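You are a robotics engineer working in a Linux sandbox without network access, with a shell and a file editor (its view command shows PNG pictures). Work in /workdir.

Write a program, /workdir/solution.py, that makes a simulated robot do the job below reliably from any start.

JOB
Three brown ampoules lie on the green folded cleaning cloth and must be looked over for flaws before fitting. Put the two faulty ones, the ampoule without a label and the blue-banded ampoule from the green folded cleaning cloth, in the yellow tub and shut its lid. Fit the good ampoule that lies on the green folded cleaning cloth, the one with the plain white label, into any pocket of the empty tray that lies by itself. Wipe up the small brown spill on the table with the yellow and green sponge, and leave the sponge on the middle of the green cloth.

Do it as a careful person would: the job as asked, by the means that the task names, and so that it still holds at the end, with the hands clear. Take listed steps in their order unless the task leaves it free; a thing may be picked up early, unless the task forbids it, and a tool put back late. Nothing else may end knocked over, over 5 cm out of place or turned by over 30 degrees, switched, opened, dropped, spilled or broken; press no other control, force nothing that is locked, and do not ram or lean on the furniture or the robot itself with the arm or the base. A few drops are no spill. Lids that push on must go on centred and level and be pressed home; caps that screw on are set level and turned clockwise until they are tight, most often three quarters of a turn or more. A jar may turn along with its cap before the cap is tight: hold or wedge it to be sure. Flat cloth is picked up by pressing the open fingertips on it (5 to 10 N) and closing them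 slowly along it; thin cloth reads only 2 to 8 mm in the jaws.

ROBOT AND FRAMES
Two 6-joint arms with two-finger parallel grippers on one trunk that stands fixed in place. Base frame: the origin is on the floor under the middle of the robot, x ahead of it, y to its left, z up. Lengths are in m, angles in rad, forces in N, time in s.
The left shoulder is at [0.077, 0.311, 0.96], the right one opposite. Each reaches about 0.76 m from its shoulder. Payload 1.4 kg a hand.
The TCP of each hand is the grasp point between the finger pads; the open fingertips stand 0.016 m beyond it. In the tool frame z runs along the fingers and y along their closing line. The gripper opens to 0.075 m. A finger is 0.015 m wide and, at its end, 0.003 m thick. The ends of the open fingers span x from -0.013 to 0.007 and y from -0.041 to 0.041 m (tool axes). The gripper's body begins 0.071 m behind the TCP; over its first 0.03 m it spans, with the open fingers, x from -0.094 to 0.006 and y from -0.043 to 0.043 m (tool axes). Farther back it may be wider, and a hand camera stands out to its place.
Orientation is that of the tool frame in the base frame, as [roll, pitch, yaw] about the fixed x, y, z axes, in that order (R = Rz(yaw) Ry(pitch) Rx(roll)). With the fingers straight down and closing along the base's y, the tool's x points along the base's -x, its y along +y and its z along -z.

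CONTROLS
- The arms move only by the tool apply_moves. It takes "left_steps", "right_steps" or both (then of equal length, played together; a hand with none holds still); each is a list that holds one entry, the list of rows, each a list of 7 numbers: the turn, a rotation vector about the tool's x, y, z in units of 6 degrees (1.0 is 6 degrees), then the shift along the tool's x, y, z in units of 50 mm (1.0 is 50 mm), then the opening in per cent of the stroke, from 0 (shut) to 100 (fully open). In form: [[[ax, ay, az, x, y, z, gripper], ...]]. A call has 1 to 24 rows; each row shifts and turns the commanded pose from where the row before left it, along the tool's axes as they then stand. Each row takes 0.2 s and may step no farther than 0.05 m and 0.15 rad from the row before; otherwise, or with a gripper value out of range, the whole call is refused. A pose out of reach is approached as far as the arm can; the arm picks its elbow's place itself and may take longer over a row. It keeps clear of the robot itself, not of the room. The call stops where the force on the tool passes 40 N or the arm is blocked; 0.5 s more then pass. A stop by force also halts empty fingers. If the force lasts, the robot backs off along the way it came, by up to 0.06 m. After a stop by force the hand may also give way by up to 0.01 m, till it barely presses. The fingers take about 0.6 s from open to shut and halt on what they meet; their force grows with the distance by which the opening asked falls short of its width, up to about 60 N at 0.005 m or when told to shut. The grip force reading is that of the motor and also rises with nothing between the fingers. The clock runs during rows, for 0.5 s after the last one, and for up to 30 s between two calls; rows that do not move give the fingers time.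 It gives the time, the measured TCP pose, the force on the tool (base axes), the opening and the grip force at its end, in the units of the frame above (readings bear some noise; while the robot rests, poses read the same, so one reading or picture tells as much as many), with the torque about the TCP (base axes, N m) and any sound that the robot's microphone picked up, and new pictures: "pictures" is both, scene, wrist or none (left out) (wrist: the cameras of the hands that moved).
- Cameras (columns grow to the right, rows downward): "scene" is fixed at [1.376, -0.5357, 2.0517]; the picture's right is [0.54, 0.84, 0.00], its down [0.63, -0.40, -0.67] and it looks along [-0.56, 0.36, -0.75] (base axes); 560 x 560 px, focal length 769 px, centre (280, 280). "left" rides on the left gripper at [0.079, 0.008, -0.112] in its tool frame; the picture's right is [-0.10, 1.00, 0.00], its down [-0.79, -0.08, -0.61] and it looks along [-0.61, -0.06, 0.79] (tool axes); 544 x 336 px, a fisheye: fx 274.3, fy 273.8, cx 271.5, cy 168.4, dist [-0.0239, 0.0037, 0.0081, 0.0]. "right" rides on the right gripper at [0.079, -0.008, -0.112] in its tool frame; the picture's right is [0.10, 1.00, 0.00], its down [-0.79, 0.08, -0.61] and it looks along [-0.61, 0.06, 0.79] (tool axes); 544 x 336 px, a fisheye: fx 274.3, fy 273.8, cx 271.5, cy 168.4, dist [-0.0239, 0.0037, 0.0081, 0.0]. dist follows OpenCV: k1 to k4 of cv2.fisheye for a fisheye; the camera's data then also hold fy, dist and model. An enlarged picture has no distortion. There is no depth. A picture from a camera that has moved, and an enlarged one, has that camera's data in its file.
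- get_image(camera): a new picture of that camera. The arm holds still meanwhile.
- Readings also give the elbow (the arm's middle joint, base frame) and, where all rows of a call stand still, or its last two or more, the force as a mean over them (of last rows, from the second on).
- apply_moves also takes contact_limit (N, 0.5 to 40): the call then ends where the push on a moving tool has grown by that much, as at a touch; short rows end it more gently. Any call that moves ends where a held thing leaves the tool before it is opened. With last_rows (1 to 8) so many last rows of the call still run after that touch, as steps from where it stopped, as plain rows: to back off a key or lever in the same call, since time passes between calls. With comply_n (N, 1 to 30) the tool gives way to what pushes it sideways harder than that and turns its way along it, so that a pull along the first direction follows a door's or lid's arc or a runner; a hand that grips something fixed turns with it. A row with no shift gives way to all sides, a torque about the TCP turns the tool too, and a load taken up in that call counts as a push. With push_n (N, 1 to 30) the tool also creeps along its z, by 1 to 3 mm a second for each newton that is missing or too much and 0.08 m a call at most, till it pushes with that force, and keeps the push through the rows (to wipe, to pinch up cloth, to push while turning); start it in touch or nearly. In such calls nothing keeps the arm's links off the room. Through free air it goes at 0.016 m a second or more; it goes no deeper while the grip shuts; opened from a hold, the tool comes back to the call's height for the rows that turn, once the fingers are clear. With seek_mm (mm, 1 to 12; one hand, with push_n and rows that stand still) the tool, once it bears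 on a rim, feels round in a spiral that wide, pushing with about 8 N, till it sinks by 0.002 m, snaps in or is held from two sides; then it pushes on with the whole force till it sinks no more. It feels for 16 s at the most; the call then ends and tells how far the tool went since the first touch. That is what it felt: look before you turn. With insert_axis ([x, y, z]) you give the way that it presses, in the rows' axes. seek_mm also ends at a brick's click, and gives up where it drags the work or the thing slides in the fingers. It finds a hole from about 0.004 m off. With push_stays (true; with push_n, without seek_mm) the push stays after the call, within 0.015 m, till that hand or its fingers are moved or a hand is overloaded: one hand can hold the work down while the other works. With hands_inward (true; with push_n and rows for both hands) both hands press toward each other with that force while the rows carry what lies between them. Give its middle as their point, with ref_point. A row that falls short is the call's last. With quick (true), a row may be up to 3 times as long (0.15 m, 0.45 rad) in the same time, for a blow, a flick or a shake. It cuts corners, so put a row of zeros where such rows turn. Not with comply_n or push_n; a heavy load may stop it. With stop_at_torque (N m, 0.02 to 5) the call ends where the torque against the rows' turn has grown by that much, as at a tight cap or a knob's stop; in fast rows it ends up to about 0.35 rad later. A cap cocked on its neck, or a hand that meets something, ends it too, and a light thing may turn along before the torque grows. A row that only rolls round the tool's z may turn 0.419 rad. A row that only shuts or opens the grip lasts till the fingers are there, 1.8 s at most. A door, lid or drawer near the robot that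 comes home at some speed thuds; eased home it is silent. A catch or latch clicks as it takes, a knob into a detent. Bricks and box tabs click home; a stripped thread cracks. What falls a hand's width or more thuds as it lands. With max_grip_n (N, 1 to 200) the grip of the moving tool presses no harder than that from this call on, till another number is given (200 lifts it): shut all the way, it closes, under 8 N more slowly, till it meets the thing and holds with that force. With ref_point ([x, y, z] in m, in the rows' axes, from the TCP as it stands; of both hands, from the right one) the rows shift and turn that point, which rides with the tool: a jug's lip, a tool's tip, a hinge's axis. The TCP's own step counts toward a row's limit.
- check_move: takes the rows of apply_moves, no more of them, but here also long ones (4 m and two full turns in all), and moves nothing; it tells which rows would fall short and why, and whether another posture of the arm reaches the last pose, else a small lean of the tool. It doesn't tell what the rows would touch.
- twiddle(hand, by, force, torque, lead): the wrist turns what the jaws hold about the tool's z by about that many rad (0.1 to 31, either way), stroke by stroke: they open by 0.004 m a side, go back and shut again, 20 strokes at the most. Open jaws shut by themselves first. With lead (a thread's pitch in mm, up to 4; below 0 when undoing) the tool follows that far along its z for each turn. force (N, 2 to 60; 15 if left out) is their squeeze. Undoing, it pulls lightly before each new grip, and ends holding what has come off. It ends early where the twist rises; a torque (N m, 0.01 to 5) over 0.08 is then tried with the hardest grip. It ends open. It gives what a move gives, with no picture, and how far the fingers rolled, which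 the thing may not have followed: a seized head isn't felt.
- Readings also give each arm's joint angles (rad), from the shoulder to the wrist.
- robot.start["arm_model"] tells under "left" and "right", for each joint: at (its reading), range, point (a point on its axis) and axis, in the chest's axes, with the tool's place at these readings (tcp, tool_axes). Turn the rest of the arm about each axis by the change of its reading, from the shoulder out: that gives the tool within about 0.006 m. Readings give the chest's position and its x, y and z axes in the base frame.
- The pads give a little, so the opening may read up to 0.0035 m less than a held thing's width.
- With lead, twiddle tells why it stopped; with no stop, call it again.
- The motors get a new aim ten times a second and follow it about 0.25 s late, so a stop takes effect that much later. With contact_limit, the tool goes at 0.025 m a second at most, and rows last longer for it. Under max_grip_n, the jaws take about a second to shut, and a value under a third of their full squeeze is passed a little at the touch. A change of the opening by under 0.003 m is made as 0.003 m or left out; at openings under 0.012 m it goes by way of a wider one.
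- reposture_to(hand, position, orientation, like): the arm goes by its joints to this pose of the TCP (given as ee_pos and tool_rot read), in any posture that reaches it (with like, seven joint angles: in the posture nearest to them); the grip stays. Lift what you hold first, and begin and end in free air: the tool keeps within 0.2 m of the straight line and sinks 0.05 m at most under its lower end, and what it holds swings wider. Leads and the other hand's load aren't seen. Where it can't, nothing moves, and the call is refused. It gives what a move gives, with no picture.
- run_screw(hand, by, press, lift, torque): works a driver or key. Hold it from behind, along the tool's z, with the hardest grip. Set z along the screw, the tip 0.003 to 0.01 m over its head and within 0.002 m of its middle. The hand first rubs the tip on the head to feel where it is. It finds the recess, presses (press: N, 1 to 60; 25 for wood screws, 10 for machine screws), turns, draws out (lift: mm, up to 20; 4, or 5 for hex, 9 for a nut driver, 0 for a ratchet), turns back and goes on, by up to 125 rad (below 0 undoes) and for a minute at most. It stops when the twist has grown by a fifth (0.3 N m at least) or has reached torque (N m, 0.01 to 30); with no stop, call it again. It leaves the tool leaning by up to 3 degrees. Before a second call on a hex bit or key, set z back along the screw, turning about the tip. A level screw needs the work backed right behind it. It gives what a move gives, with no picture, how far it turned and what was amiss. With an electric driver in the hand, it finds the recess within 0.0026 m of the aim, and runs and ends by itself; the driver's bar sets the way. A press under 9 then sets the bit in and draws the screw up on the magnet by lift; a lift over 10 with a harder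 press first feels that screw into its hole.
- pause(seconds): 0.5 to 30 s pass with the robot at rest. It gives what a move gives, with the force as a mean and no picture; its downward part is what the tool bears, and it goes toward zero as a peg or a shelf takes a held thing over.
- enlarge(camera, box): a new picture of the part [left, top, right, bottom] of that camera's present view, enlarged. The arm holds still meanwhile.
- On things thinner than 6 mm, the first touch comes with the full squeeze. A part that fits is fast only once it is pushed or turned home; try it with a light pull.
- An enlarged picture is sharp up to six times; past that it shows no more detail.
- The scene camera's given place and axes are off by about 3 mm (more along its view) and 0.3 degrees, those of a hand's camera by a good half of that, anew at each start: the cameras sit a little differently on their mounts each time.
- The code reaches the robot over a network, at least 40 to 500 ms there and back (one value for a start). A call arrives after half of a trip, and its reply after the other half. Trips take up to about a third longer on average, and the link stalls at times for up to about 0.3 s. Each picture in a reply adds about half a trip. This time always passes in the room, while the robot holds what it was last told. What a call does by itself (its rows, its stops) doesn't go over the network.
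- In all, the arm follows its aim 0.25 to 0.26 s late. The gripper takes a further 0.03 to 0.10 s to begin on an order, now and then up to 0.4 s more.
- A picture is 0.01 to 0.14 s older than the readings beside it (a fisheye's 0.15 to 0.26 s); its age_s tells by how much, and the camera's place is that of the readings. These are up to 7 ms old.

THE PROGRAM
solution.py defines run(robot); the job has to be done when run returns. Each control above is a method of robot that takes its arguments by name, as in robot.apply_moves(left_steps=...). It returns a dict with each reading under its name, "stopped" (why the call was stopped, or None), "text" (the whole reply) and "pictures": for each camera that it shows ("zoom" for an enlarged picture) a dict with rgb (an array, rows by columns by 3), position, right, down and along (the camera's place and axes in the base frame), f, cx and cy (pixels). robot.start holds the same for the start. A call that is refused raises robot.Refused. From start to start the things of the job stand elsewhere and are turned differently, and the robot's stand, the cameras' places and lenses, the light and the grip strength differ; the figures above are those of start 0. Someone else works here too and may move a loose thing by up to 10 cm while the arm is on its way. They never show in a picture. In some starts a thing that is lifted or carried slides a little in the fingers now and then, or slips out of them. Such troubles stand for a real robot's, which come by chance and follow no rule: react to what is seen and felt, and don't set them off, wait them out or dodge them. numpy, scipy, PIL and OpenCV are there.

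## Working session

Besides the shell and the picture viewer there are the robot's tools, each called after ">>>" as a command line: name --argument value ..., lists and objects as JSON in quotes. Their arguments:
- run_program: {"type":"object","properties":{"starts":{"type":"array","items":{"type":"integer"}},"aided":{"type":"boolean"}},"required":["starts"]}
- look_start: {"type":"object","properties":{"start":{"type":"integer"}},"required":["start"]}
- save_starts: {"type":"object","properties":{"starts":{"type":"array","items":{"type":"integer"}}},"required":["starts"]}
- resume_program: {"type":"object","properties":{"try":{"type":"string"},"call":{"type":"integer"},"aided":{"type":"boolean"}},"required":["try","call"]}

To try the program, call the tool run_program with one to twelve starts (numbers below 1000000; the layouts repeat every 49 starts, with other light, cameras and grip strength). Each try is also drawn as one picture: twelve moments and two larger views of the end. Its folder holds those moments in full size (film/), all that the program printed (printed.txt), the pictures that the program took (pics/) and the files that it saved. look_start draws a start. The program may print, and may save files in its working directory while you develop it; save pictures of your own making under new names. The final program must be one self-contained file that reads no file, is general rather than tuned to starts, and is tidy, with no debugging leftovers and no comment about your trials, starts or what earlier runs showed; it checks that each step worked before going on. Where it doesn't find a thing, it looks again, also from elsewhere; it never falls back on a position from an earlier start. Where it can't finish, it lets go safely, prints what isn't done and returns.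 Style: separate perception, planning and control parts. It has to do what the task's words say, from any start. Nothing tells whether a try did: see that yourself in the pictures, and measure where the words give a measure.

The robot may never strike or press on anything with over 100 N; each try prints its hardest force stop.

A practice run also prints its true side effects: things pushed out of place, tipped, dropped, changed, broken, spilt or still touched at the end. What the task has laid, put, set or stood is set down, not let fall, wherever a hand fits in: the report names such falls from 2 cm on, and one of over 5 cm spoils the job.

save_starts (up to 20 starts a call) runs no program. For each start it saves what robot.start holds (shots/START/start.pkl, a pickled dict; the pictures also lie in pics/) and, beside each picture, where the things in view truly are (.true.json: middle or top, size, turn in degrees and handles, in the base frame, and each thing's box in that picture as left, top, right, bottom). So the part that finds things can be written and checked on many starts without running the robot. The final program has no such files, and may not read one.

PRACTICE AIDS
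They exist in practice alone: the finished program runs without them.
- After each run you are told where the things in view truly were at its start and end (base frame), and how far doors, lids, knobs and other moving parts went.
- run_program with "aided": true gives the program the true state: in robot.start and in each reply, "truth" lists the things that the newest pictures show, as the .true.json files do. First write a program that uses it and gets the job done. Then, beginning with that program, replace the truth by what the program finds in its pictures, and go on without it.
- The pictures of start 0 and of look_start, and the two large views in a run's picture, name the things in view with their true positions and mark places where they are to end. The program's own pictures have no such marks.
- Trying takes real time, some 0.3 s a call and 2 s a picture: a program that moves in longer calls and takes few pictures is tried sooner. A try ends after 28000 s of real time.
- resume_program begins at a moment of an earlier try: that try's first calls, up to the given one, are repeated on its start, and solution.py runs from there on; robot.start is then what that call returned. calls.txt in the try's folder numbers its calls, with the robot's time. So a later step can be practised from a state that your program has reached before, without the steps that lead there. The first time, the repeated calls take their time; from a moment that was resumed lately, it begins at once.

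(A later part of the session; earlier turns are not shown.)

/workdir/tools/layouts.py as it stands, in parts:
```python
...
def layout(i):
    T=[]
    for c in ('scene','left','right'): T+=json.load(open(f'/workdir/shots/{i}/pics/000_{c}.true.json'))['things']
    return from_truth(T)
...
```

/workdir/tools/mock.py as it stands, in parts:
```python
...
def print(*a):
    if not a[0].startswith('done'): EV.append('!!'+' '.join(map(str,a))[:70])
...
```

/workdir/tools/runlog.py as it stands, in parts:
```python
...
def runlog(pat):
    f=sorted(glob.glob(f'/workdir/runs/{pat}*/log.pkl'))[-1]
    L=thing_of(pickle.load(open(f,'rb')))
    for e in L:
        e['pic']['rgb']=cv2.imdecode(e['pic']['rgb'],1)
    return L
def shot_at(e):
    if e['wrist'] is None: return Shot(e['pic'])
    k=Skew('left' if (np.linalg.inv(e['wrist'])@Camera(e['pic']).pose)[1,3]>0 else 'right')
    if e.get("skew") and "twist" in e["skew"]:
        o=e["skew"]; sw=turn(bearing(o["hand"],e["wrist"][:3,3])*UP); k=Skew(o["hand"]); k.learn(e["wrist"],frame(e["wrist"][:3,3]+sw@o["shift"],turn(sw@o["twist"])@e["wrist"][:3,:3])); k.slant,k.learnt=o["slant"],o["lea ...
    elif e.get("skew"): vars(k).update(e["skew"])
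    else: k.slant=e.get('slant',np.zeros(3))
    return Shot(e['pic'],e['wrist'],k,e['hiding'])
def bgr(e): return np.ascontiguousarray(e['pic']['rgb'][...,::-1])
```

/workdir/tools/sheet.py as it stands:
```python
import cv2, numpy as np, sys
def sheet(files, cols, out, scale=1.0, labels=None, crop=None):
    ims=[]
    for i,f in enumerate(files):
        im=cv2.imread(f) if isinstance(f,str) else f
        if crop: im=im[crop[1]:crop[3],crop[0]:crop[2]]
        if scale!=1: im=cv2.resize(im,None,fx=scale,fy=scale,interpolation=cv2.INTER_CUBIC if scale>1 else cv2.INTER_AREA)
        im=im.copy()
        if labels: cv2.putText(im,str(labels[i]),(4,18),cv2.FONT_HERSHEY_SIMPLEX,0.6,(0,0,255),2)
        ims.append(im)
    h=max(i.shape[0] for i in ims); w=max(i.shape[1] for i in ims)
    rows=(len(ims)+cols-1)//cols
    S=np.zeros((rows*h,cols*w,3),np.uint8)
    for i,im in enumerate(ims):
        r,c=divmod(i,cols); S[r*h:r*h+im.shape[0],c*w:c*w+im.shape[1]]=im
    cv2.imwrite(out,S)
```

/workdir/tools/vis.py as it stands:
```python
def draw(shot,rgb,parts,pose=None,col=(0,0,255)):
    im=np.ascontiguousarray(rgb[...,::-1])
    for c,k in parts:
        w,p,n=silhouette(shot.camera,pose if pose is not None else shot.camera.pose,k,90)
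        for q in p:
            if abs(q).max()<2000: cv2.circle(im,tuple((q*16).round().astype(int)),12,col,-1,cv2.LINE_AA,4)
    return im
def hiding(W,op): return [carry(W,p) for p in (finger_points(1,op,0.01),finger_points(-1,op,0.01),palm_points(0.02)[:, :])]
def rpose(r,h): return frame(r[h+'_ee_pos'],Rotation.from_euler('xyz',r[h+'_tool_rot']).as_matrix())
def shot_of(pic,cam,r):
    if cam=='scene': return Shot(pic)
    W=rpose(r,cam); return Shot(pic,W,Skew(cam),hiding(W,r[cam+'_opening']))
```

```bash
cd /workdir && python3 tools/show.py 042_start196030 "[0,8,9,42]" 2 1 && cat src/c_camera.py && cat tools/lib.py
```

```text
# =============================================================================
# Perception: cameras and colours
# =============================================================================

class Camera:
    """A pinhole or fisheye camera at a pose (axes: right, down, along)."""

    def __init__(self, picture):
        axes = np.column_stack([picture["right"], picture["down"], picture["along"]])
        self.pose = frame(picture["position"], Rotation.from_matrix(axes).as_matrix())
        self.focal = np.array([picture["f"], picture.get("fy", picture["f"])])
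        self.centre = np.array([picture["cx"], picture["cy"]]) - 0.5
        self.size = np.array(picture["rgb"].shape[1::-1])
        self.lens = None
        if picture.get("model") == "fisheye":
            angle = np.linspace(0, 1.5, 300)
            self.lens = angle, angle * np.polyval([*picture["dist"][::-1], 1.0], angle ** 2)

    def project(self, points, pose=None):
        """Pixels of points in the base frame."""
        pose = self.pose if pose is None else pose
        local = (np.asarray(points) - pose[:3, 3]) @ pose[:3, :3]
        if self.lens is None:
            flat = local[..., :2] / np.maximum(local[..., 2:], 1e-3)
        else:
            off_axis = np.arctan2(np.linalg.norm(local[..., :2], axis=-1), local[..., 2])
            flat = unit(local[..., :2]) * np.interp(off_axis, *self.lens)[..., None]
        return self.centre + self.focal * flat

    def rays(self, pixels):
        """Unit directions, in the base frame, in which pixels look."""
        flat = (np.asarray(pixels, float) - self.centre) / self.focal
        if self.lens is not None:
            off_axis = np.interp(np.linalg.norm(flat, axis=-1), *self.lens[::-1])
            flat = unit(flat) * np.tan(off_axis)[..., None]
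        return unit(np.concatenate([flat, np.ones_like(flat[..., :1])], axis=-1)) @ self.pose[:3, :3].T

    def cast(self, pixels, height):
        """Where the pixels' rays meet a level plane."""
        rays = self.rays(pixels)
        return self.pose[:3, 3] + rays * (height - self.pose[2, 3]) / np.minimum(rays[..., 2:], -1e-3)

    def sees(self, pixels, border=0):
        return np.all((pixels >= border) & (pixels <= self.size - 1 - border), axis=-1)


def ramp(value, low, high):
    return np.clip((value - low) / (high - low), 0, 1)


def sample(image, pixels, outside=0.0):
    """Bilinear look-up of an image at a two-dimensional array of pixels."""
    return cv2.remap(image, pixels.astype(np.float32), None, cv2.INTER_LINEAR,
                     borderMode=cv2.BORDER_CONSTANT, borderValue=[outside] * 4)


class Shot:
    """A picture, with its colours measured against the wood of the table."""

    WOOD = np.array([0.12, -0.48, 0.0])      # log(R/G), log(B/G), log(G)
    CLOTH = np.array([-0.52, -0.50, -0.42])

    def __init__(self, picture, reading=None, skew=None, hiding=()):
        """A hand's picture comes with that hand's `reading` and `skew`; `hiding` lists point sets in the way."""
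        self.camera, self.wrist, self.slant, self.tilt_doubt = Camera(picture), None, np.zeros(3), 0.0
        self.clear = np.ones(picture["rgb"].shape[:2], np.float32)
        for points in hiding:
            cv2.fillConvexPoly(self.clear, cv2.convexHull(self.camera.project(points).round().astype(np.int32)), 0)
        if skew:
            self.wrist, self.mount = skew.usual_pose(reading), np.linalg.inv(reading) @ self.camera.pose
            self.tilt_doubt = 0.02 if skew.learnt else 0.07
            self.take_slant(skew.slant)
        margin = 2 * int(0.008 * self.camera.focal[0]) + 1
        self.clear = cv2.erode(self.clear, np.ones((margin, margin)))
        log = np.log(cv2.GaussianBlur(picture["rgb"].astype(np.float32), (0, 0), 0.7) + 4)
        self.tones = np.dstack([log[..., 0] - log[..., 1], log[..., 2] - log[..., 1], log[..., 1]])
        self.tones -= self._cast().astype(np.float32)
        self.colours = self._colours()

    def _cast(self):
        """The picture's colour cast and exposure, from the wood or else the cloth."""
        tones = self.tones[::3, ::3][self.clear[::3, ::3] > 0]
        red, blue, light = tones.T
        wood = (red > -0.06) & (red < 0.33) & (blue < -0.24) & (blue > -0.85) & (light > np.log(105))
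        for mask, nominal in ((wood, self.WOOD), (red < -0.25, self.CLOTH)):
            if mask.mean() > 0.04:
                return np.median(tones[mask], axis=0) - nominal
        return np.array([0.0, 0.0, np.log(200)])

    def _colours(self):
        """For each colour, how well (0 to 1) every pixel shows it."""
        red, blue, light = np.moveaxis(self.tones, -1, 0)
        neutral = ramp(-np.abs(red), -0.28, -0.16) * ramp(light, -1.2, -0.9)
        pale = neutral * ramp(blue, -0.38, -0.22)
        shaded_white = neutral * ramp(blue + 0.35 * np.clip(-light, 0, 0.4), -0.40, -0.26)
        mustard = ramp(-blue, 0.63, 0.85) * ramp(red, -0.12, -0.02)
        amber = ramp(red - blue, 0.35, 0.85) * ramp(light, -2.0, -1.5)
        glass = ramp(red - blue, 0.15, 0.4) * np.maximum(ramp(red, 0.16, 0.26), ramp(-light, 0.45, 0.7))
        glass = np.maximum(glass, ramp(-light, 1.1, 1.4))
        wood = ramp(blue, -0.88, -0.70) * ramp(-blue, 0.20, 0.32) * ramp(red, -0.12, 0.0) * ramp(-red, -0.30, -0.20)
        wood *= ramp(light, -1.1, -0.8)
        green, not_green = ramp(-red, 0.10, 0.27) * ramp(-blue, 0.0, 0.12), ramp(red, -0.44, -0.24)
        grey = cv2.GaussianBlur(blue - 0.65 * red, (0, 0), 1.2)        # the scourer is greyer than the cloth
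        scourer = green * ramp(grey - np.percentile(np.append(grey[green * self.clear > 0.9], 0), 20), 0.04, 0.09)
        return {
            "wood": wood, "not wood": 1 - wood, "amber": amber, "glass": glass, "not glass": 1 - glass, "pale": pale,
            "green": green, "not green": not_green, "scourer": scourer, "not scourer": 1 - scourer,
            "on cloth": not_green * (1 - wood * ramp(light, -0.7, -0.4)),
            "paper": neutral * ramp(blue - red, -0.25, -0.12),
            "plastic": pale * ramp(-light, -0.08, 0.04), "rust": ramp(red + 0.4 * blue, -0.1, 0.06),
            "mustard": mustard, "tub": np.maximum(mustard, 0.5 * shaded_white),
            "white": shaded_white, "lid": np.maximum(shaded_white, 0.5 * mustard),
            "tea": ramp(red + 0.17 * blue, 0.055, 0.095) * ramp(-blue, 0.55, 0.70),
            "blue": ramp(blue - red, 0.35, 0.70) * ramp(blue, 0.05, 0.20),
        }

    def pose_with(self, slant):
        """The camera's pose if the hand stands `slant` off its usual skew."""
        return self.camera.pose if self.wrist is None else slanted(self.wrist, slant) @ self.mount

    def take_slant(self, slant):
        self.slant, self.camera.pose = slant, self.pose_with(slant)

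    def top_view(self, image, grid, height):
        """An image laid on a level plane; zero where the camera cannot see the plane."""
        pixels = self.camera.project(np.dstack([grid, np.full(grid.shape[:2], height)]))
        return sample(image * self.clear, pixels)
import glob,pickle,json,sys
sys.path.insert(0,'/workdir/tools')
for f in sorted(glob.glob('/workdir/src/*.py')): exec(compile(open(f).read(),f,'exec'))
from sheet import sheet
from layouts import layout,from_truth
np.set_printoptions(precision=4,suppress=True,linewidth=170)
def start(i): return pickle.load(open(f'/workdir/shots/{i}/start.pkl','rb'))
exec(open('/workdir/tools/vis.py').read())
exec(open('/workdir/tools/runlog.py').read())
def tru(e,key):
    return [((np.array(t['centre'])*1000).round().astype(int).tolist(), t.get('yaw')) for t in (e['truth'] or []) if key in t['name'] and 'centre' in t and t['centre'][1]<0.5]
def true_sponge(e):
    t=[t for t in (e['truth'] or []) if t['name']=='sponge' and 'corners' in t]
    if not t: return None
    t=t[0]; c=np.array(t['corners'])[:,:2]; a,b=c[1]-c[0],c[2]-c[1]
    d=a if np.linalg.norm(a)>np.linalg.norm(b) else b
    z=t['centre'][2]-0.016
    return Thing('sponge',np.array([*t['centre'][:2],z]),np.arctan2(d[1],d[0]),ground='cloth' if z>0.735 else 'table')
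def cloth_cases():
    out=[]
    for r in ['018_start62','018_start72','018_start88','019_start111','019_start117','020_start91','020_start58','020_start55','020_start98','020_start166']:
        for i,e in enumerate(runlog(r)):
            t=true_sponge(e)
            if e['wrist'] is not None and t and abs(t.position[2]-0.74)<0.002 and any(u[0]=='sight' and 'sponge' in u[1][1] for u in e.get('uses',[])): out.append((r,i,e,t))
    return out
```

View /tmp/v.png

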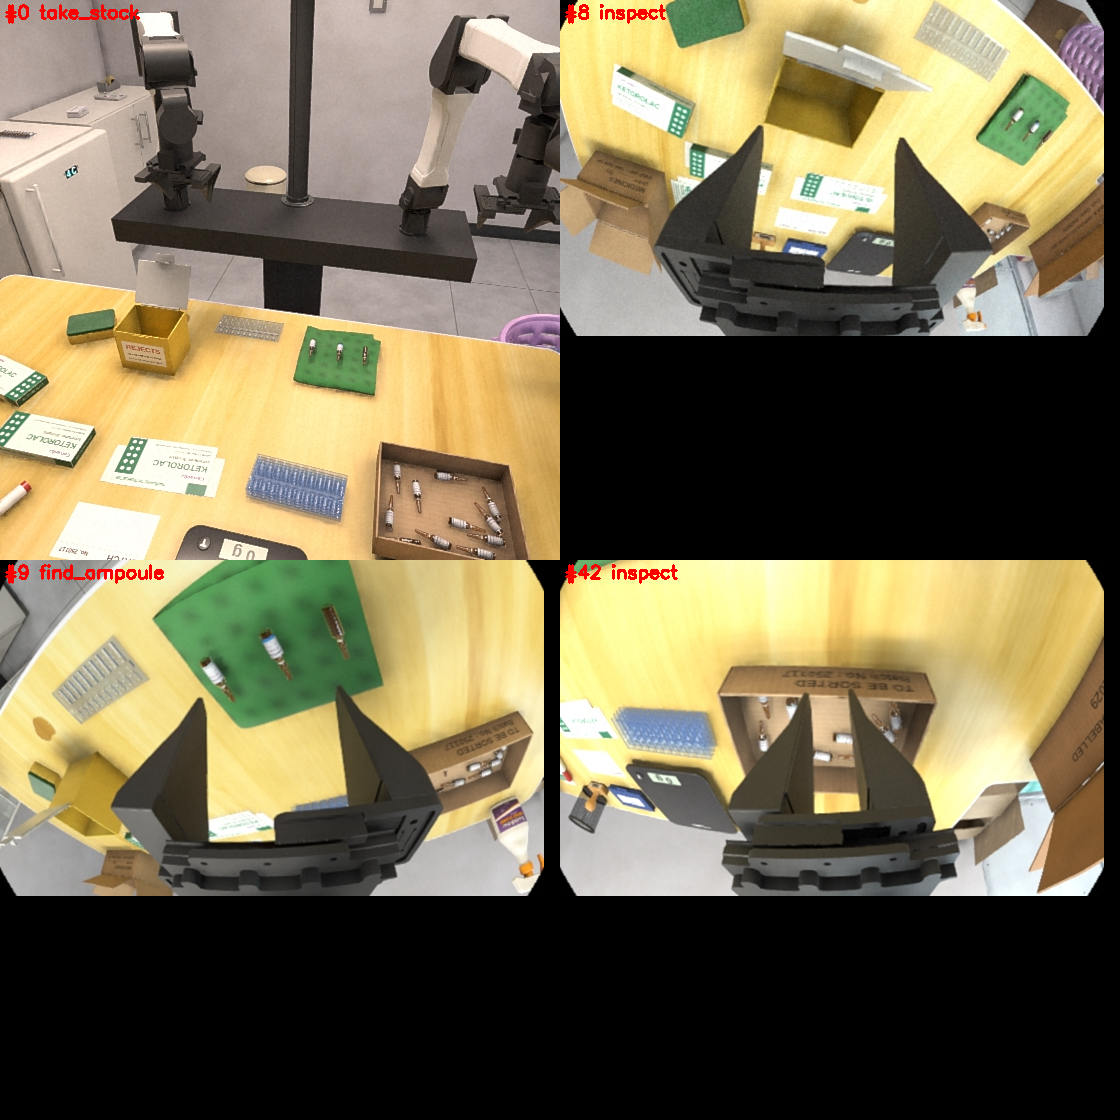

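```bash
cd /workdir && cat src/g_job.py
```

```text
# =============================================================================
# The job: getting about, finding, picking and laying
# =============================================================================

GRIP_FORCE = {"ampoule": 15, "sponge": 9, "nothing": 15}
PARKING = {"left": [0.26, 0.47, 0.99], "right": [0.26, -0.47, 0.99]}
SURVEY_POINTS = [("right", [0.47, -0.24]), ("left", [0.45, 0.1]), ("right", [0.45, -0.05]), ("right", [0.58, -0.36]),
                 ("left", [0.58, 0.0]), ("left", [0.45, 0.28])]


class Worker:
    """The skills that the steps of the job share."""

    def __init__(self, robot):
        self.link, self.world = Link(robot), World()
        self.arms = {hand: Arm(self.link, hand) for hand in HANDS}
        self.things = self.world.things

    def other(self, arm):
        return next(other for other in self.arms.values() if other is not arm)

    def planner(self, arm):
        return Planner(arm.skew, self.things)

    def best_arm(self, plan_with):
        """The arm with the cheapest plan, and that plan."""
        return min(((arm, plan_with(self.planner(arm))) for arm in self.arms.values()), key=lambda pair: pair[1].cost)

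    def nearest_arm(self, point):
        return min(self.arms.values(), key=lambda arm: np.linalg.norm(point - SHOULDER_AXIS[arm.hand]))

    def go(self, arm, goal):
        distance, angle = gap_between(arm.pose, goal)
        if distance > 0.003 or angle > 0.03:
            path = self.planner(arm).route(arm.pose, goal, arm.hull, 0.02 if arm.load else 0.03)
            if path is None or not arm.follow(path) and gap_between(arm.pose, goal)[0] > 0.015:
                raise Trouble(f"the {arm.hand} arm found no clear way")

    def park(self, arm):
        place = PARKING[arm.hand]
        goal = arm.skew.true_pose(tool_pose(place, tool_rotation(bearing(arm.hand, place), 0.1)))
        if gap_between(arm.pose, goal)[0] > 0.05:
            self.go(arm, goal)

    def travel(self, arm, goal):
        """Go to a pose by a clear way, with the other arm out of the work area."""
        self.park(self.other(arm))
        self.go(arm, goal)

    def view(self, arm, point, distance, target=None, yaw=None):
        """Bring a hand's camera to bear on a point. Returns whether it could."""
        bulky = bool(arm.load) and arm.load[1] == "sponge"
        plan = plan_view(self.planner(arm), point, distance, arm.hull, target, yaw, bulky)
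        if plan:
            self.travel(arm, plan.poses[0])
        return bool(plan)

    def glance(self, arm, target=None, lid_moved=False):
        """Look from where the hand is. Returns whether the target was seen."""
        shot = arm.look()
        seen = self.world.observe(shot, target, lid_moved)
        arm.skew.slant = shot.slant
        return target in seen

    def survey(self, names):
        """Search the whole work area, with the fixed camera and then with the hands. Returns what is missing."""
        missing = self.world.survey(self.link.scene(), names)
        for hand, place in SURVEY_POINTS:
            arm = self.arms[hand]
            if missing and self.view(arm, np.append(place, TABLE_Z), 0.4):
                missing = self.world.survey(arm.look(), missing)
        return missing

    def inspect(self, arm, name, lid_moved=False):
        """Look at a thing from close by; if it is not there, from other sides and then everywhere."""
        height, distance = {"tub": (0.09, 0.3), "cloth": (0.02, 0.3), "sponge": (0.04, 0.27)}.get(name, (0.0, 0.25))
        for attempt, (scale, swing) in enumerate(((1, 0), (1.25, 0.7), (1.25, -0.7), (1, 0), (1.25, 0.7))):
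            if name not in self.things or attempt == 3:
                if self.survey([name]):
                    break
            elif attempt:
                self.world.notice_moves(self.link.scene())
            point = self.things[name].position + height * UP
            if self.view(arm, point, scale * distance, name, bearing(arm.hand, point) + swing):
                if self.glance(arm, name, lid_moved):
                    return
        raise Trouble(f"the {name} was not found")

    def spot(self, arm, label, near, reach):
        """Look from where the hand is for the ampoules around a place. Returns whether this one was seen."""
        shot = arm.look(near, reach + 0.03)
        seen = self.world.observe_ampoules(shot, near, reach, label)
        arm.skew.slant = shot.slant
        return seen

    def find_ampoule(self, label):
        """Look an ampoule over where it should be, then from other sides and farther round."""
        last = self.things.pop(label, self.things["cloth"]).position
        around = [last + [0.1 * x, 0.1 * y, 0] for x, y in ((0, -1), (0, 1), (-0.8, 0), (1, 0))]
        farther = sorted(lattice(span(0.3, 0.62, 0.16), span(-0.4, 0.35, 0.15), [0]),
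                         key=lambda place: np.linalg.norm((place - last)[:2]))
        looks = [(last, 0.23, 0), (last, 0.32, 0.7), (None, 0.26, 0), (last, 0.32, -0.7),
                 *((place, 0.3, 0) for place in around + farther)]
        for point, distance, swing in looks:
            if point is None:
                self.inspect(self.nearest_arm(self.things["cloth"].position), "cloth")
                point = self.things["cloth"].position
            arm, point = self.nearest_arm(point), np.append(point[:2], TABLE_Z + CLOTH_HEIGHT)
            if self.view(arm, point, distance, yaw=bearing(arm.hand, point) + swing):
                self.glance(arm)
                if self.spot(arm, label, point, 0.42 * distance):
                    return True
        return False

    def locate(self, name):
        if name in NAMES:
            self.inspect(self.nearest_arm(self.things.get(name, self.things["tub"]).position), name)
        elif not self.find_ampoule(name):
            raise Trouble("the ampoule was not found")

    def sight_tray(self, arm):
        """Look closely at the tray below the hand."""
        shot = arm.look(self.things["tray"].position, 0.12)
        found = self.world.sight(shot, {"tray": self.things["tray"]}, 0.03)
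        if not found:
            raise Trouble("the tray is no longer where it was")
        self.things["tray"], arm.skew.slant = found["tray"], shot.slant

    def sight_from_here(self, arm, name, reach):
        """Look for a thing from where the open hand is. Returns whether it is there."""
        thing = self.things[name]
        if thing.kind == "sponge":
            return self.glance(arm, name)
        if thing.ground != "cloth":
            self.glance(arm)
        if thing.ground == "plastic" and self.world.covers("tray", thing.position, 0.01):
            self.sight_tray(arm)
        return self.spot(arm, name, thing.position, reach)

    def hover(self, arm, name, purpose):
        """Bring the open hand over a thing until its own camera confirms the place. Returns the grasp's plan."""
        confirmed = False
        for _ in range(5):
            plan = plan_grasp(self.planner(arm), name, purpose)
            if not plan:
                raise Trouble(f"no grasp on the {self.things[name].kind} is within reach")
            distance, angle = gap_between(arm.pose, plan.poses[0])
            if confirmed and distance < 0.02 and angle < 0.25:
                return plan
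            self.travel(arm, plan.poses[0])
            place, confirmed = self.things[name].position, self.sight_from_here(arm, name, 0.04)
            if not confirmed:                           # the fingers may hide it
                if not self.view(arm, place, 0.25) or not self.sight_from_here(arm, name, 0.1):
                    break
                confirmed = np.linalg.norm(self.things[name].position - place) < 0.008
                if confirmed:
                    self.travel(arm, plan.poses[0])
        raise Trouble(f"the {self.things[name].kind} is no longer where it was")

    def sponge_shift(self, arm):
        """A last look from just above the sponge. Returns how far it lies from where it was taken to be."""
        before = self.things["sponge"].position
        self.glance(arm, "sponge")
        shift = self.things["sponge"].position - before
        if np.linalg.norm(shift) > 0.015:
            raise Trouble("the sponge is no longer where it was")
        return shift

    def pick(self, arm, name, purpose):
        """Hover over a thing, feel for the ground beside it, grip it and lift it."""
        kind, ground = self.things[name].kind, self.things[name].ground
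        jaws, _ = approach_for(self.things, name)
        self.park(self.other(arm))
        arm.grip(jaws)
        plan = self.hover(arm, name, purpose)
        grasp = plan.poses[-1]
        if kind == "ampoule":
            arm.move(shifted(grasp, 0.02 * UP))
            arm.settle(shifted(grasp, 0.012 * UP), 0.002)
            arm.lower(shifted(grasp, 0.012 * UP), 0.033)
            if ground != "cloth":
                arm.ease(TABLE_Z + TRAY_HEIGHT if ground == "plastic" else 0.0)
        else:
            arm.move(shifted(grasp, 0.036 * UP), 0.01)
            _, above, entry, grasp = shifted(plan.poses, self.sponge_shift(arm))
            arm.settle(above)
            arm.creep(shifted(entry, 0.004 * UP))
            arm.settle(shifted(entry, 0.004 * UP))
            arm.creep(shifted(grasp, 0.004 * UP))
            arm.lower(shifted(grasp, 0.004 * UP), 0.03)
            arm.move(shifted(arm.pose, (0.006 - 0.02 * abs(grasp[2, 1])) * UP), 0.003)
        arm.grip(0.0, GRIP_FORCE[kind])
        for _ in range(4 * (ground == "plastic")):
            if arm.opening > GRIP_WIDTHS[kind][1]:      # the fingertips have caught the tray's ridges
                arm.grip(jaws)
                arm.move(shifted(arm.pose, 0.0015 * UP))
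                arm.grip(0.0)
        if not arm.holds_well(kind):
            arm.grip(jaws)
            arm.move(shifted(arm.pose, 0.015 * UP), 0.008)
            arm.move(plan.poses[0])
            raise Trouble(f"the grip missed the {kind}")
        arm.load = (name, kind, plan.held)
        del self.things[name]
        arm.move(shifted(grasp, 0.025 * UP), 0.008)

    def lay(self, arm, plan):
        """Set the load down until it bears, let go and draw back."""
        _, kind, held = arm.load
        self.travel(arm, plan.poses[0])
        arm.settle(shifted(plan.poses[-1], 0.01 * UP), 0.003)
        arm.lower(shifted(plan.poses[-1], 0.01 * UP), 0.033)
        arm.ease()
        self.leave(arm, arm.pose @ held)
        arm.release(JAWS[kind])
        arm.move(shifted(arm.pose, HOVER * UP), 0.01)

    def leave(self, arm, pose):
        """Note where the load has been left or has fallen."""
        name, kind, _ = arm.load
        on_cloth = self.world.covers("cloth", pose[:3, 3])
        height = TABLE_Z + CLOTH_HEIGHT * on_cloth + AMPOULE_RADIUS * (kind == "ampoule")
        self.things[name] = Thing(kind, np.append(pose[:2, 3], height), np.arctan2(pose[1, 0], pose[0, 0]),
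                                  ground="cloth" if on_cloth else "table")

    def lay_aside(self, arm):
        """Lay the load on a bare place that suits both arms, pointing away from the other one."""
        _, kind, held = arm.load
        shots = [self.link.scene()]
        if self.view(arm, self.things["tray"].position, 0.33):
            shots.append(arm.look())
        places = self.world.free_places(shots, 0.062 if kind == "sponge" else 0.036)
        if not len(places):
            raise Trouble(f"there is no free place for the {kind}")
        points = SHOULDER_AXIS[arm.hand], SHOULDER_AXIS[self.other(arm).hand], self.things["tub"].position
        from_arm, from_other, from_tub = (np.linalg.norm((places - point)[:, :2], axis=1) for point in points)
        costs = 30 * np.maximum(np.maximum(from_arm - 0.03, from_other), 0.46) + 30 * np.maximum(0.16 - from_tub, 0)
        handiest = np.column_stack([places, costs])[np.argsort(costs)[:100]]
        plan = plan_laying(self.planner(arm), kind, held, handiest, bearing(self.other(arm).hand, handiest[0, :3]))
        if not plan:
            raise Trouble(f"no free place for the {kind} is within reach")
        self.lay(arm, plan)

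    def drag_sponge(self):
        """Press the fingertips on a sponge that lies too far out for a grasp, and draw it closer."""
        arm, plan = self.best_arm(plan_drag)
        if not plan:
            raise Trouble("the sponge is out of reach")
        arm.grip(DRAG_JAWS)
        self.travel(arm, plan.poses[0])
        _, on, _, end = shifted(plan.poses, self.sponge_shift(arm))
        arm.settle(shifted(on, 0.012 * UP), 0.003)
        arm.lower(shifted(on, 0.012 * UP), 0.03)
        end = shifted(end, ((tip_of(arm.pose) - tip_of(on))[2] - 0.002) * UP)
        arm.move(end, 0.008)
        arm.move(shifted(end, HOVER * UP), 0.01)
        sponge = self.things["sponge"]
        self.things["sponge"] = replace(sponge, position=sponge.position + (end - on)[:3, 3] * [1, 1, 0])

    def fetch(self, name, purpose, prepare=lambda arm: None):
        """Take a thing in the hand that suits `purpose`, by way of a handier place if no easy grasp does.

        `prepare(arm)` is called while that hand is still empty.
        """
        holder = next((arm for arm in self.arms.values() if arm.load), None)
        if holder:
            held_name, kind, held = holder.load
            if held_name == name and holder.holds_well(kind) and np.isfinite(purpose(self.planner(holder), held)):
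                return holder
            self.lay_aside(holder)
        for tilt in (EASY_TILT, MOST_TILT, MOST_TILT):
            self.locate(name)
            arm, plan = self.best_arm(lambda planner: plan_grasp(planner, name, purpose, tilt))
            if plan:
                prepare(arm)
                self.pick(arm, name, purpose)
                return arm
            arm, plan = self.best_arm(lambda planner: plan_grasp(planner, name, any_purpose, tilt))
            if plan:
                self.pick(arm, name, any_purpose)
                self.lay_aside(arm)
            elif name == "sponge":
                self.drag_sponge()
        raise Trouble("no arm can take it there")

    def recover(self):
        """After trouble: note what has fallen and draw the hands back from whatever they are near."""
        self.link.call("pause", seconds=1.5)
        for arm in self.arms.values():
            if arm.load and not arm.holds_anything():
                self.leave(arm, arm.pose @ arm.load[2])
                arm.release(NARROW_JAWS)                # a sponge may still hang by a corner
            if self.planner(arm).clearance(arm.pose, arm.hull) < 0.015:
                back = -arm.pose[:3, 2]
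                ways = np.array([shifted(arm.pose, 0.03 * way) for way in (UP, unit(UP + back), back)])
                arm.move(ways[np.argmax(self.planner(arm).clearance(ways, arm.hull))], 0.01)


# =============================================================================
# The job: its steps
# =============================================================================

class Job(Worker):
    ATTEMPTS = 5

    def take_stock(self):
        """Find the things, and let the hands learn their skews."""
        missing = self.world.survey(self.link.scene(), NAMES)
        for arm in self.arms.values():
            self.park(arm)
        missing = missing and self.survey(missing)
        if {"cloth", "tub", "tray"} & set(missing):
            raise Trouble("not found: " + ", ".join(missing))
        self.learn_skews()

    def learn_skews(self):
        """Let both hands and the fixed camera look at the tray; they have to agree on where it lies."""
        def sight_with(arm):
            self.inspect(arm, "tray")
            self.sight_tray(arm)
            return self.things["tray"], arm.reading, arm.pose

        left, right = self.arms.values()
        others, (first, _, _) = dict(self.things), sight_with(right)
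        self.park(right)
        scene = self.link.scene()
        sights = {arm: sight_with(arm) for arm in (left, right)}
        if np.linalg.norm(sights[right][0].position - first.position) > 0.008:
            raise Trouble("the tray has been moved")
        trays = [tray for tray, _, _ in sights.values()]
        fixed = self.world.sight(scene, {"tray": first}, 0.06).get("tray")
        if fixed and np.linalg.norm(2 * fixed.position - trays[0].position - trays[1].position) < 0.04:
            trays.append(fixed)                         # else the tub hides an end of it from the fixed camera
        tray = replace(first, position=np.mean([each.position for each in trays], axis=0),
                       yaw=np.mean([each.yaw for each in trays]))
        for arm, (seen, reading, pose) in sights.items():
            arm.skew.learn(reading, tray.pose @ np.linalg.inv(seen.pose) @ pose)
        self.things.update(others, tray=tray)
        self.world.notice_moves(scene)
        self.inspect(self.nearest_arm(self.things["tub"].position), "tub")

    def tub_is_below(self, arm):
        """From over the tub: whether it stands where it was seen. Its place is trued up to this posture."""
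        tub, slant = track_tub(arm.look(), self.things["tub"])
        if tub:
            self.things["tub"], arm.skew.slant = tub, slant
        return bool(tub)

    def discard(self, label):
        """Lower a faulty ampoule into the tub as far as the hand fits, and let it go."""
        if label in self.things and self.world.covers("tub", self.things[label].position, 0.03):
            if not self.find_ampoule(label):            # it slipped over the tub and lies nowhere around it
                self.world.put_away.add(label)
                return
        arm = self.fetch(label, lambda planner, held: plan_tub_release(planner, held).cost)
        for looks in range(4):
            before, plan = self.things["tub"], plan_tub_release(self.planner(arm), arm.load[2])
            if not plan:
                raise Trouble("the tub is out of reach")
            self.travel(arm, plan.poses[0])
            if self.tub_is_below(arm):
                break
            self.inspect(arm, "tub")
            if looks and np.linalg.norm(self.things["tub"].position - before.position) < 0.01:
                self.travel(arm, plan.poses[0])
                break
        else:
            raise Trouble("the tub keeps moving")
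        poses = self.things["tub"].pose @ np.linalg.inv(before.pose) @ plan.poses
        arm.settle(poses[0], 0.003)
        try:
            arm.move(poses[-1], 0.008)
        except Slipped:
            if not self.world.covers("tub", (arm.pose @ arm.load[2])[:3, 3]):
                raise
        arm.release(TUB_JAWS)
        self.world.put_away.add(label)
        self.link.call("pause", seconds=0.5)
        arm.move(poses[0], 0.012)

    def shut_lid(self):
        """Lead the lid over with the shut fingertips, then press it down until its catch takes."""
        def next_goal():
            return np.radians(60) if self.things["tub"].lid > np.radians(80) else 0.0

        clicked, presses = False, 0
        for _ in range(7):
            if not clicked:
                arm, _ = self.best_arm(lambda planner: plan_lid_push(planner, next_goal()))
            self.inspect(arm, "tub", lid_moved=True)
            tub, goal = self.things["tub"], next_goal()
            if clicked and tub.lid < 0.45 or presses >= 3 and tub.lid < 0.2:
                self.things["tub"] = replace(tub, lid=0.0)
                return
            plan = plan_lid_push(self.planner(arm), goal)
            clicked = bool(plan) and self.push_lid(arm, plan, goal, 0.009 + 0.003 * min(presses, 2))
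            presses += bool(plan) and goal == 0
        raise Trouble("the lid did not shut")

    def push_lid(self, arm, plan, goal, lag):
        """Carry out one push; a shut lid is pressed until the tool trails by `lag`. Returns whether it clicked."""
        arm.grip(0.0, GRIP_FORCE["nothing"])
        self.travel(arm, plan.poses[0])
        arm.settle(plan.poses[0], 0.004)
        arm.move(plan.poses[1], 0.012)
        self.things["tub"] = replace(self.things["tub"], lid=goal)
        self.link.sounds = ""
        if goal > 0:
            arm.follow(plan.poses[2:])
            outward = (self.things["tub"].pose @ lid_frame(goal))[:3, 2]
            arm.move(shifted(arm.pose, 0.015 * outward))
            arm.move(shifted(arm.pose, -0.02 * arm.pose[:3, 2]))
            return False
        above = shifted(plan.poses[-1], 0.012 * UP)
        arm.follow([*(pose for pose in plan.poses[2:] if pose[2, 3] > above[2, 3]), above])
        if "click" not in self.link.sounds:
            arm.lower(above, 0.027 + lag, lag, until=lambda: "click" in self.link.sounds)
        arm.move(shifted(arm.pose, 0.035 * UP))
        return "click" in self.link.sounds

    def sight_heel(self, arm):
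        """Look at the tray and the held ampoule. Returns the ampoule's lowest point in the tray's axes."""
        name, kind, held = arm.load
        self.sight_tray(arm)
        arm.load = (name, kind, fit_held(arm.look((arm.pose @ held)[:3, 3], 0.032, masked=False), held))
        return heel_of(np.linalg.inv(self.things["tray"].pose) @ arm.pose @ arm.load[2])

    def lead_into_pocket(self, arm, pocket, slope):
        """Line the ampoule's foot up by eye and dip it into a pocket, close to its end. Returns the pocket."""
        dips, steepest = 0, slope + 0.07

        def goal(height):
            return seat_pose(self.things["tray"], [HEEL_ENTRY, pocket, height], slope) @ np.linalg.inv(arm.load[2])

        for look in range(20):
            along, across, height = self.sight_heel(arm)
            if height < 0.009:
                pocket = POCKETS[np.argmin(np.abs(POCKETS - across))]
            ahead, aside, slack = along - HEEL_ENTRY, abs(across - pocket), 1 + 0.03 * look
            if height < 0.005 + 0.00007 * look and aside < 0.002 and ahead < 0.0016 * slack:
                return pocket
            square = gap_between(arm.pose, goal(height))[1] < 0.05
            if square and aside < 0.0016 * slack and abs(ahead) < 0.0018 * slack and height < 0.014 and dips < 2:
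                arm.move(goal(0.003), 0.003)
                dips += 1
                continue
            if dips == 2:                               # the fingertips bear on the tray before the foot is in
                slope = steepest
            if height < 0.008:
                arm.move(shifted(arm.pose, 0.007 * UP), 0.004)
            arm.settle(goal(0.011 if height < 0.02 else 0.013), 0.001)
            dips = 0
        raise Trouble("the ampoule's foot did not find a pocket")

    def fit_good_ampoule(self):
        """Put the ampoule into a pocket foot first, let the rest of it sink in, and see that it lies flat."""
        arm = self.fetch("plain", lambda planner, held: choose_pocket(planner, held)[-1],
                         lambda arm: self.inspect(arm, "tray"))
        pocket, slope, _ = choose_pocket(self.planner(arm), arm.load[2])
        above = seat_pose(self.things["tray"], [HEEL_ENTRY, pocket, 0.028], slope)
        self.travel(arm, above @ np.linalg.inv(arm.load[2]))
        before = self.things["tray"].position
        if not self.glance(arm, "tray") or np.linalg.norm(self.things["tray"].position - before) > 0.03:
            self.inspect(arm, "tray")
            raise Trouble("the tray is no longer where it was")
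        pocket, tray = self.lead_into_pocket(arm, pocket, slope), self.things["tray"]
        seat = [0, pocket, SEATED_HEIGHT]
        self.things["plain"] = Thing("ampoule", carry(tray.pose, seat), tray.yaw, ground="plastic")
        arm.release(NARROW_JAWS)
        for rise in (0.035, 0.025):
            arm.move(shifted(arm.pose, rise * UP), 0.007)
            self.sight_tray(arm)
            tray = self.things["tray"]
            if lies_seated(arm.look(carry(tray.pose, seat), 0.04), tray, pocket):
                return
        raise Trouble("the ampoule does not lie flat in its pocket")

    def sponge_cost(self, planner, held):
        wipe = plan_wipe(planner, held).cost if "spill" in self.things else 0.0
        return wipe + min(self.plan_sponge_rest(planner, held).cost, 15.0)

    def plan_sponge_rest(self, planner, held):
        return plan_laying(planner, "sponge", held, [[*self.things["cloth"].position + CLOTH_HEIGHT * UP, 0.0]])

    def wipe(self):
        """Rub the sponge to and fro over the spill until none of it is seen."""
        if "spill" not in self.things:
            self.locate("spill")
        if not any(arm.load for arm in self.arms.values()):
            self.locate("cloth")                        # later the sponge is in the camera's way
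        arm = self.fetch("sponge", self.sponge_cost, lambda arm: self.inspect(arm, "spill"))
        for _ in range(4):
            plan = plan_wipe(self.planner(arm), arm.load[2])
            if not plan:
                raise Trouble("the spill is out of reach")
            if not arm.holds_well("sponge"):
                raise Trouble("the sponge has turned in the fingers")
            above, on = plan.poses[:2]
            self.travel(arm, above)
            arm.settle(shifted(on, 0.012 * UP), 0.003)
            if not arm.lower(shifted(on, 0.012 * UP), 0.036):
                raise Trouble("the sponge did not meet the table")
            corners = shifted(plan.poses[1:], ((tip_of(arm.pose) - tip_of(on))[2] - 0.001) * UP)
            arm.follow(np.concatenate([line_between(a, b, 0.01) for a, b in zip(corners, corners[1:])]))
            arm.move(shifted(corners[-1], 0.04 * UP), 0.01)
            if self.spill_is_gone(arm):
                del self.things["spill"]
                return
        raise Trouble("some of the spill is left")

    def spill_is_gone(self, arm):
        spill = self.things["spill"]
        for swing in (0.0, 0.8, -0.8):
            if self.view(arm, spill.position, 0.24, yaw=bearing(arm.hand, spill.position) + swing):
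                area, middle, in_view = spill_left(arm.look(spill.position, 0.12), spill)
                if area > 2e-5:
                    self.things["spill"] = replace(spill, position=middle)
                    return False
                if in_view:
                    return True
        return False

    def sponge_is_centred(self):
        self.locate("sponge")
        return np.linalg.norm((self.things["sponge"].position - self.things["cloth"].position)[:2]) < 0.02

    def rest_sponge(self):
        """Lay the sponge on the middle of the cloth and see that it lies there."""
        if "sponge" in self.things and self.sponge_is_centred():
            return
        cloth = self.things["cloth"]
        arm = self.fetch("sponge", lambda planner, held: self.plan_sponge_rest(planner, held).cost)
        self.things["cloth"] = cloth                    # from close over the sponge too little of it is seen
        self.world.notice_moves(self.link.scene())
        plan = self.plan_sponge_rest(self.planner(arm), arm.load[2])
        if not plan:
            raise Trouble("the cloth is out of reach")
        self.lay(arm, plan)
        if not self.sponge_is_centred():
            raise Trouble("the sponge lies off the middle of the cloth")

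    def attempt(self, step):
        """Carry out a step, starting it again after trouble. Returns the last trouble if it never works."""
        trouble = None
        for _ in range(self.ATTEMPTS):
            try:
                if trouble:
                    self.recover()
                step()
                return None
            except (Trouble, LookupError, ValueError, cv2.error) as error:
                trouble = error
                print("  trouble:", trouble)
        return trouble

    def clear_hands(self):
        for arm in self.arms.values():
            if arm.load:
                self.lay_aside(arm)
        for arm in self.arms.values():
            self.park(arm)

    def run(self):
        steps = [("find the things", self.take_stock, ()),
                 ("put the ampoule without a label in the tub", lambda: self.discard("bare"), (0,)),
                 ("put the blue-banded ampoule in the tub", lambda: self.discard("blue"), (0,)),
                 ("shut the tub's lid", self.shut_lid, (1, 2)),
                 ("fit the good ampoule into the tray", self.fit_good_ampoule, (0,)),
                 ("wipe up the spill", self.wipe, (0,)),
                 ("leave the sponge on the middle of the cloth", self.rest_sponge, (0,)),
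                 ("clear the hands", self.clear_hands, ())]
        done = set()
        for number, (words, step, needs) in enumerate(steps):
            trouble = self.attempt(step) if done.issuperset(needs) else "an earlier step is not done"
            print(f"NOT DONE: {words} ({trouble})" if trouble else f"done: {words}")
            if not trouble:
                done.add(number)


def run(robot):
    Job(robot).run()
```

```bash
cd /workdir && cat tools/runlog.py tools/layouts.py | head -80; ls shots | wc -l; ls runs | wc -l; cat tools/debug.py
```

```text
def thing_of(v):
    if isinstance(v,tuple) and len(v)==6 and isinstance(v[0],str) and v[0]=='Thing': return Thing(*v[1:])
    if isinstance(v,dict): return {k:thing_of(x) for k,x in v.items()}
    if isinstance(v,(list,tuple)): return type(v)(thing_of(x) for x in v)
    return v
def runlog(pat):
    f=sorted(glob.glob(f'/workdir/runs/{pat}*/log.pkl'))[-1]
    L=thing_of(pickle.load(open(f,'rb')))
    for e in L:
        e['pic']['rgb']=cv2.imdecode(e['pic']['rgb'],1)
    return L
def shot_at(e):
    if e['wrist'] is None: return Shot(e['pic'])
    k=Skew('left' if (np.linalg.inv(e['wrist'])@Camera(e['pic']).pose)[1,3]>0 else 'right')
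    if e.get("skew") and "twist" in e["skew"]:
        o=e["skew"]; sw=turn(bearing(o["hand"],e["wrist"][:3,3])*UP); k=Skew(o["hand"]); k.learn(e["wrist"],frame(e["wrist"][:3,3]+sw@o["shift"],turn(sw@o["twist"])@e["wrist"][:3,:3])); k.slant,k.learnt=o["slant"],o["learnt"]
    elif e.get("skew"): vars(k).update(e["skew"])
    else: k.slant=e.get('slant',np.zeros(3))
    return Shot(e['pic'],e['wrist'],k,e['hiding'])
def bgr(e): return np.ascontiguousarray(e['pic']['rgb'][...,::-1])
import json,numpy as np,glob
def layout(i):
    T=[]
    for c in ('scene','left','right'): T+=json.load(open(f'/workdir/shots/{i}/pics/000_{c}.true.json'))['things']
    return from_truth(T)
def from_truth(T):
    g=lambda n,k=None:next((x for x in T if x['name']==n and (k is None or k in x)),None)
    L={}
    lid=g('reject tub lid')
    if lid:
        a=np.array(lid['axis']); back=np.array([a[1],-a[0]]); back/=np.linalg.norm(back)
        t=g('yellow reject tub','top'); c=g('yellow reject tub','centre')
        xy=np.array(t['top'][:2]) if t else np.array(c['centre'][:2]) if c else np.array(lid['pivot'][:2])-0.045*back
        L['tub']=(xy[0],xy[1],np.arctan2(back[1],back[0])); L['lid']=lid
    c=g('folded cleaning cloth')
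    if c: L['cloth']=np.array(c['centre'][:2]); 
    t=g('empty ampoule tray','centre') or g('empty ampoule tray','top')
    if t: L['tray']=np.array((t.get('centre') or t['top'])[:2])
    s=g('sponge')
    if s:
        k=np.array(s['corners']); e=max((k[1]-k[0],k[2]-k[1]),key=lambda v:np.linalg.norm(v[:2])); L['sponge']=(s['centre'][0],s['centre'][1],np.arctan2(e[1],e[0])); L['sponge_raw']=s
    return L
49
131


# ---- development wrapper (never part of the final file)
import functools, pickle, time as _time, traceback
np.set_printoptions(precision=4, suppress=True, linewidth=170)
LOG = []; STATE = {'tag': '', 'truth': None, 'calls': 0}
_DBG = open('debug.txt', 'w')
def dbg(*a): print(f"[{STATE['calls']:3d}]", *a, file=_DBG, flush=True)
_call = Link.call
def call(self, name, **kw):
    r = _call(self, name, **kw); STATE['calls'] += 1
    if r.get('truth'): STATE['truth'] = r['truth']
    extra = [l[:140] for l in r['text'].split('\n') if 'heard' in l or 'out of reach' in l]
    o = tuple(round(r.get(h + '_opening', 0), 3) for h in HANDS)
    if name == 'apply_moves' and STATE.get('o') and max(abs(a - b) for a, b in zip(o, STATE['o'])) > 0.0015 and len(next(iter(kw.values()))[0]) > 1: dbg('   opening', o)
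    if 'left_opening' in r: STATE['o'] = o
    if r.get('stopped') or extra: dbg('   !', r.get('stopped') or '', extra)
    return r
Link.call = call
_shot = Shot.__init__
def shot_init(self, picture, reading=None, skew=None, hiding=()):
    self.index = len(LOG)
    p = dict(picture); p['rgb'] = cv2.imencode('.png', picture['rgb'])[1]
    LOG.append(dict(tag=STATE['tag'], pic=p, wrist=reading, hiding=hiding, truth=STATE['truth'], call=STATE['calls'], skew=skew and dict(vars(skew))))
    _shot(self, picture, reading, skew, hiding)
Shot.__init__ = shot_init
def fmt(v):
    if isinstance(v, Thing): return f"{v.kind}{(v.position*1000).round().astype(int).tolist()} y{np.degrees(v.yaw):.0f}" + (f" lid{np.degrees(v.lid):.0f}" if v.kind == 'tub' else '')
    if isinstance(v, Arm): return v.hand[0].upper()
    if isinstance(v, Shot): return f"#{v.index}"
    if isinstance(v, Plan): return f"Plan({v.cost:.1f})"
    if isinstance(v, np.ndarray) and v.shape == (4, 4): return f"tip{(tip_of(v)*1000).round().astype(int).tolist()} t{np.degrees(np.arccos(np.clip(-v[2,2],-1,1))):.0f}"
    if isinstance(v, np.ndarray): return str((v*1000).round(1).tolist()) if v.size < 5 else 'arr'
    if isinstance(v, dict): return '{' + ', '.join(fmt(x) for x in v.values()) + '}'
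    if isinstance(v, (list, tuple)): return '(' + ', '.join(fmt(x) for x in v) + ')'
    if isinstance(v, (float, np.floating)): return f"{v:.3g}"
    if callable(v) or isinstance(v, (World, Worker, Planner)): return ''
    return str(v)
def trace(owner, name, enter=False, args=True, after=None):
    f = getattr(owner, name) if owner else globals()[name]
    @functools.wraps(f)
    def g(*a, **k):
        text = name + ' ' + (' '.join(filter(None, map(fmt, a))) if args else ' '.join(fmt(x) for x in a if isinstance(x, (Shot, Arm, str))))
        if enter: STATE['tag'] = name; dbg('>', text)
        if a and isinstance(a[0], Shot) or len(a) > 1 and isinstance(a[1], Shot):
            LOG[next(x for x in a if isinstance(x, Shot)).index].setdefault('uses', []).append((name, [dict(x.things) if isinstance(x, World) else x for x in a if not isinstance(x, Shot)]))
        r = f(*a, **k)
        if not enter: dbg('   ', text, '->', fmt(r), after(*a) if after else '')
        return r
    if owner: setattr(owner, name, g)
    else: globals()[name] = g
for n in ('take_stock', 'discard', 'shut_lid', 'push_lid', 'fit_good_ampoule', 'check_seat', 'wipe', 'rest_sponge', 'pick', 'lay', 'lay_aside', 'drag_sponge', 'inspect', 'find_ampoule', 'survey', 'recover'):
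    if hasattr(Job, n): trace(Job, n, True)
def true_seat(job, arm=None):
    T = STATE['truth'] or []; am = [t for t in T if t['name'] == 'ampoule' and t['centre'][0] < 0.62]; tr = [t for t in T if t['name'] == 'empty ampoule tray' and 'centre' in t and t['centre'][2] < 0.726]
    s = ''
    if arm:
        est = carry(np.linalg.inv(job.things['tray'].pose), (arm.pose @ arm.load[2])[:3, 3]); h = arm.load[2]
        s = f"est {fmt(est)} held {fmt(h[:3,3])} {np.degrees(np.arctan2(-h[2,0],-h[0,0])):.0f}"
    if am and tr:
        true = np.subtract(am[0]['centre'], [*tr[0]['centre'][:2], 0.72]) @ turn(np.radians(tr[0]['yaw'] + 90) * UP)
        s += f" TRUE {fmt(true)} tray {fmt(np.array(tr[0]['centre'][:2]))}" + (f" ERR {fmt(true - est)}" if arm else '')
    return s
trace(Skew, 'learn', args=False, after=lambda s, *a: s.hand + str((1000 * s.offsets).round())); trace(Job, 'sight_heel', after=true_seat); trace(Job, 'tub_is_below'); trace(Job, 'sponge_shift'); trace(Job, 'go', after=lambda job, arm, goal: fmt(tip_of(arm.pose) - tip_of(goal)))
trace(Arm, 'lower', after=lambda arm, *a: fmt(arm.pose) + f" F{arm.link.reading[arm.hand+'_wrist_force']}"); trace(Arm, 'grip', after=lambda arm, *a: f'{arm.opening} {fmt(arm.pose)}')
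trace(World, 'sight', args=False); trace(World, 'observe_ampoules', args=False, after=lambda w, *a: fmt({k: v for k, v in w.things.items() if v.kind == 'ampoule'}))
_refine = refine
def refine(shot, things):
    r = _refine(shot, things); LOG[shot.index].setdefault('fits', []).append((things, r)); dbg('      refine', fmt(shot), [t.kind for t in things], [x.round(2).tolist() for x in r[1]], fmt(r[2])); return r
trace(None, 'spill_left', args=False); trace(None, 'lies_seated', args=False, after=lambda *a: true_seat(None)); trace(None, 'fit_ampoule', args=False) if 0 else None
_print = print
def print(*a, **k):
    _print(*a, **k)
    if 'file' not in k:
        dbg('PRINT', *a)
        if any(isinstance(x, Exception) and not isinstance(x, Trouble) for x in a): _print(traceback.format_exc())
def MAIN(job): job.run()
def run(robot):
    t0 = _time.time()
    try: MAIN(Job(robot))
    finally:
        dbg('cpu', _time.process_time(), 'wall', _time.time() - t0)
        def plain(v):
            if isinstance(v, Thing): return ('Thing', v.kind, v.position, v.yaw, v.lid, v.ground)
            if isinstance(v, dict): return {k: plain(x) for k, x in v.items()}
            if isinstance(v, (list, tuple)): return type(v)(plain(x) for x in v)
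            return v
        pickle.dump(plain(LOG), open('log.pkl', 'wb'))
```

```bash
cd /workdir && cat > /tmp/a.py <<'E'
exec(open('/workdir/tools/lib.py').read())
L=runlog('042_start196030')
ims=[]
for i in (0,8,9,42,45):
    e=L[i]; s=shot_at(e)
    im=bgr(e).copy()
    t=cv2.cvtColor((s.colours['tea']*255).astype(np.uint8),cv2.COLOR_GRAY2BGR)
    ims.append(np.hstack([cv2.resize(im,(500,int(500*im.shape[0]/im.shape[1]))),cv2.resize(t,(500,int(500*im.shape[0]/im.shape[1])))]))
cv2.imwrite('/tmp/v.png',np.vstack(ims[:3]))
for i in range(49):
    l=layout(i)
    print(i,(l['spill'].position[:2]*1000).round() if 'spill' in l else None,end='; ')
E
python3 /tmp/a.py
```

```text
0 None; 1 None; 2 None; 3 None; 4 None; 5 None; 6 None; 7 None; 8 None; 9 None; 10 None; 11 None; 12 None; 13 None; 14 None; 15 None; 16 None; 17 None; 18 None; 19 None; 20 None; 21 None; 22 None; 23 None; 24 None; 25 None; 26 None; 27 None; 28 None; 29 None; 30 None; 31 None; 32 None; 33 None; 34 None; 35 None; 36 None; 37 None; 38 None; 39 None; 40 None; 41 None; 42 None; 43 None; 44 None; 45 None; 46 None; 47 None; 48 None; 
```

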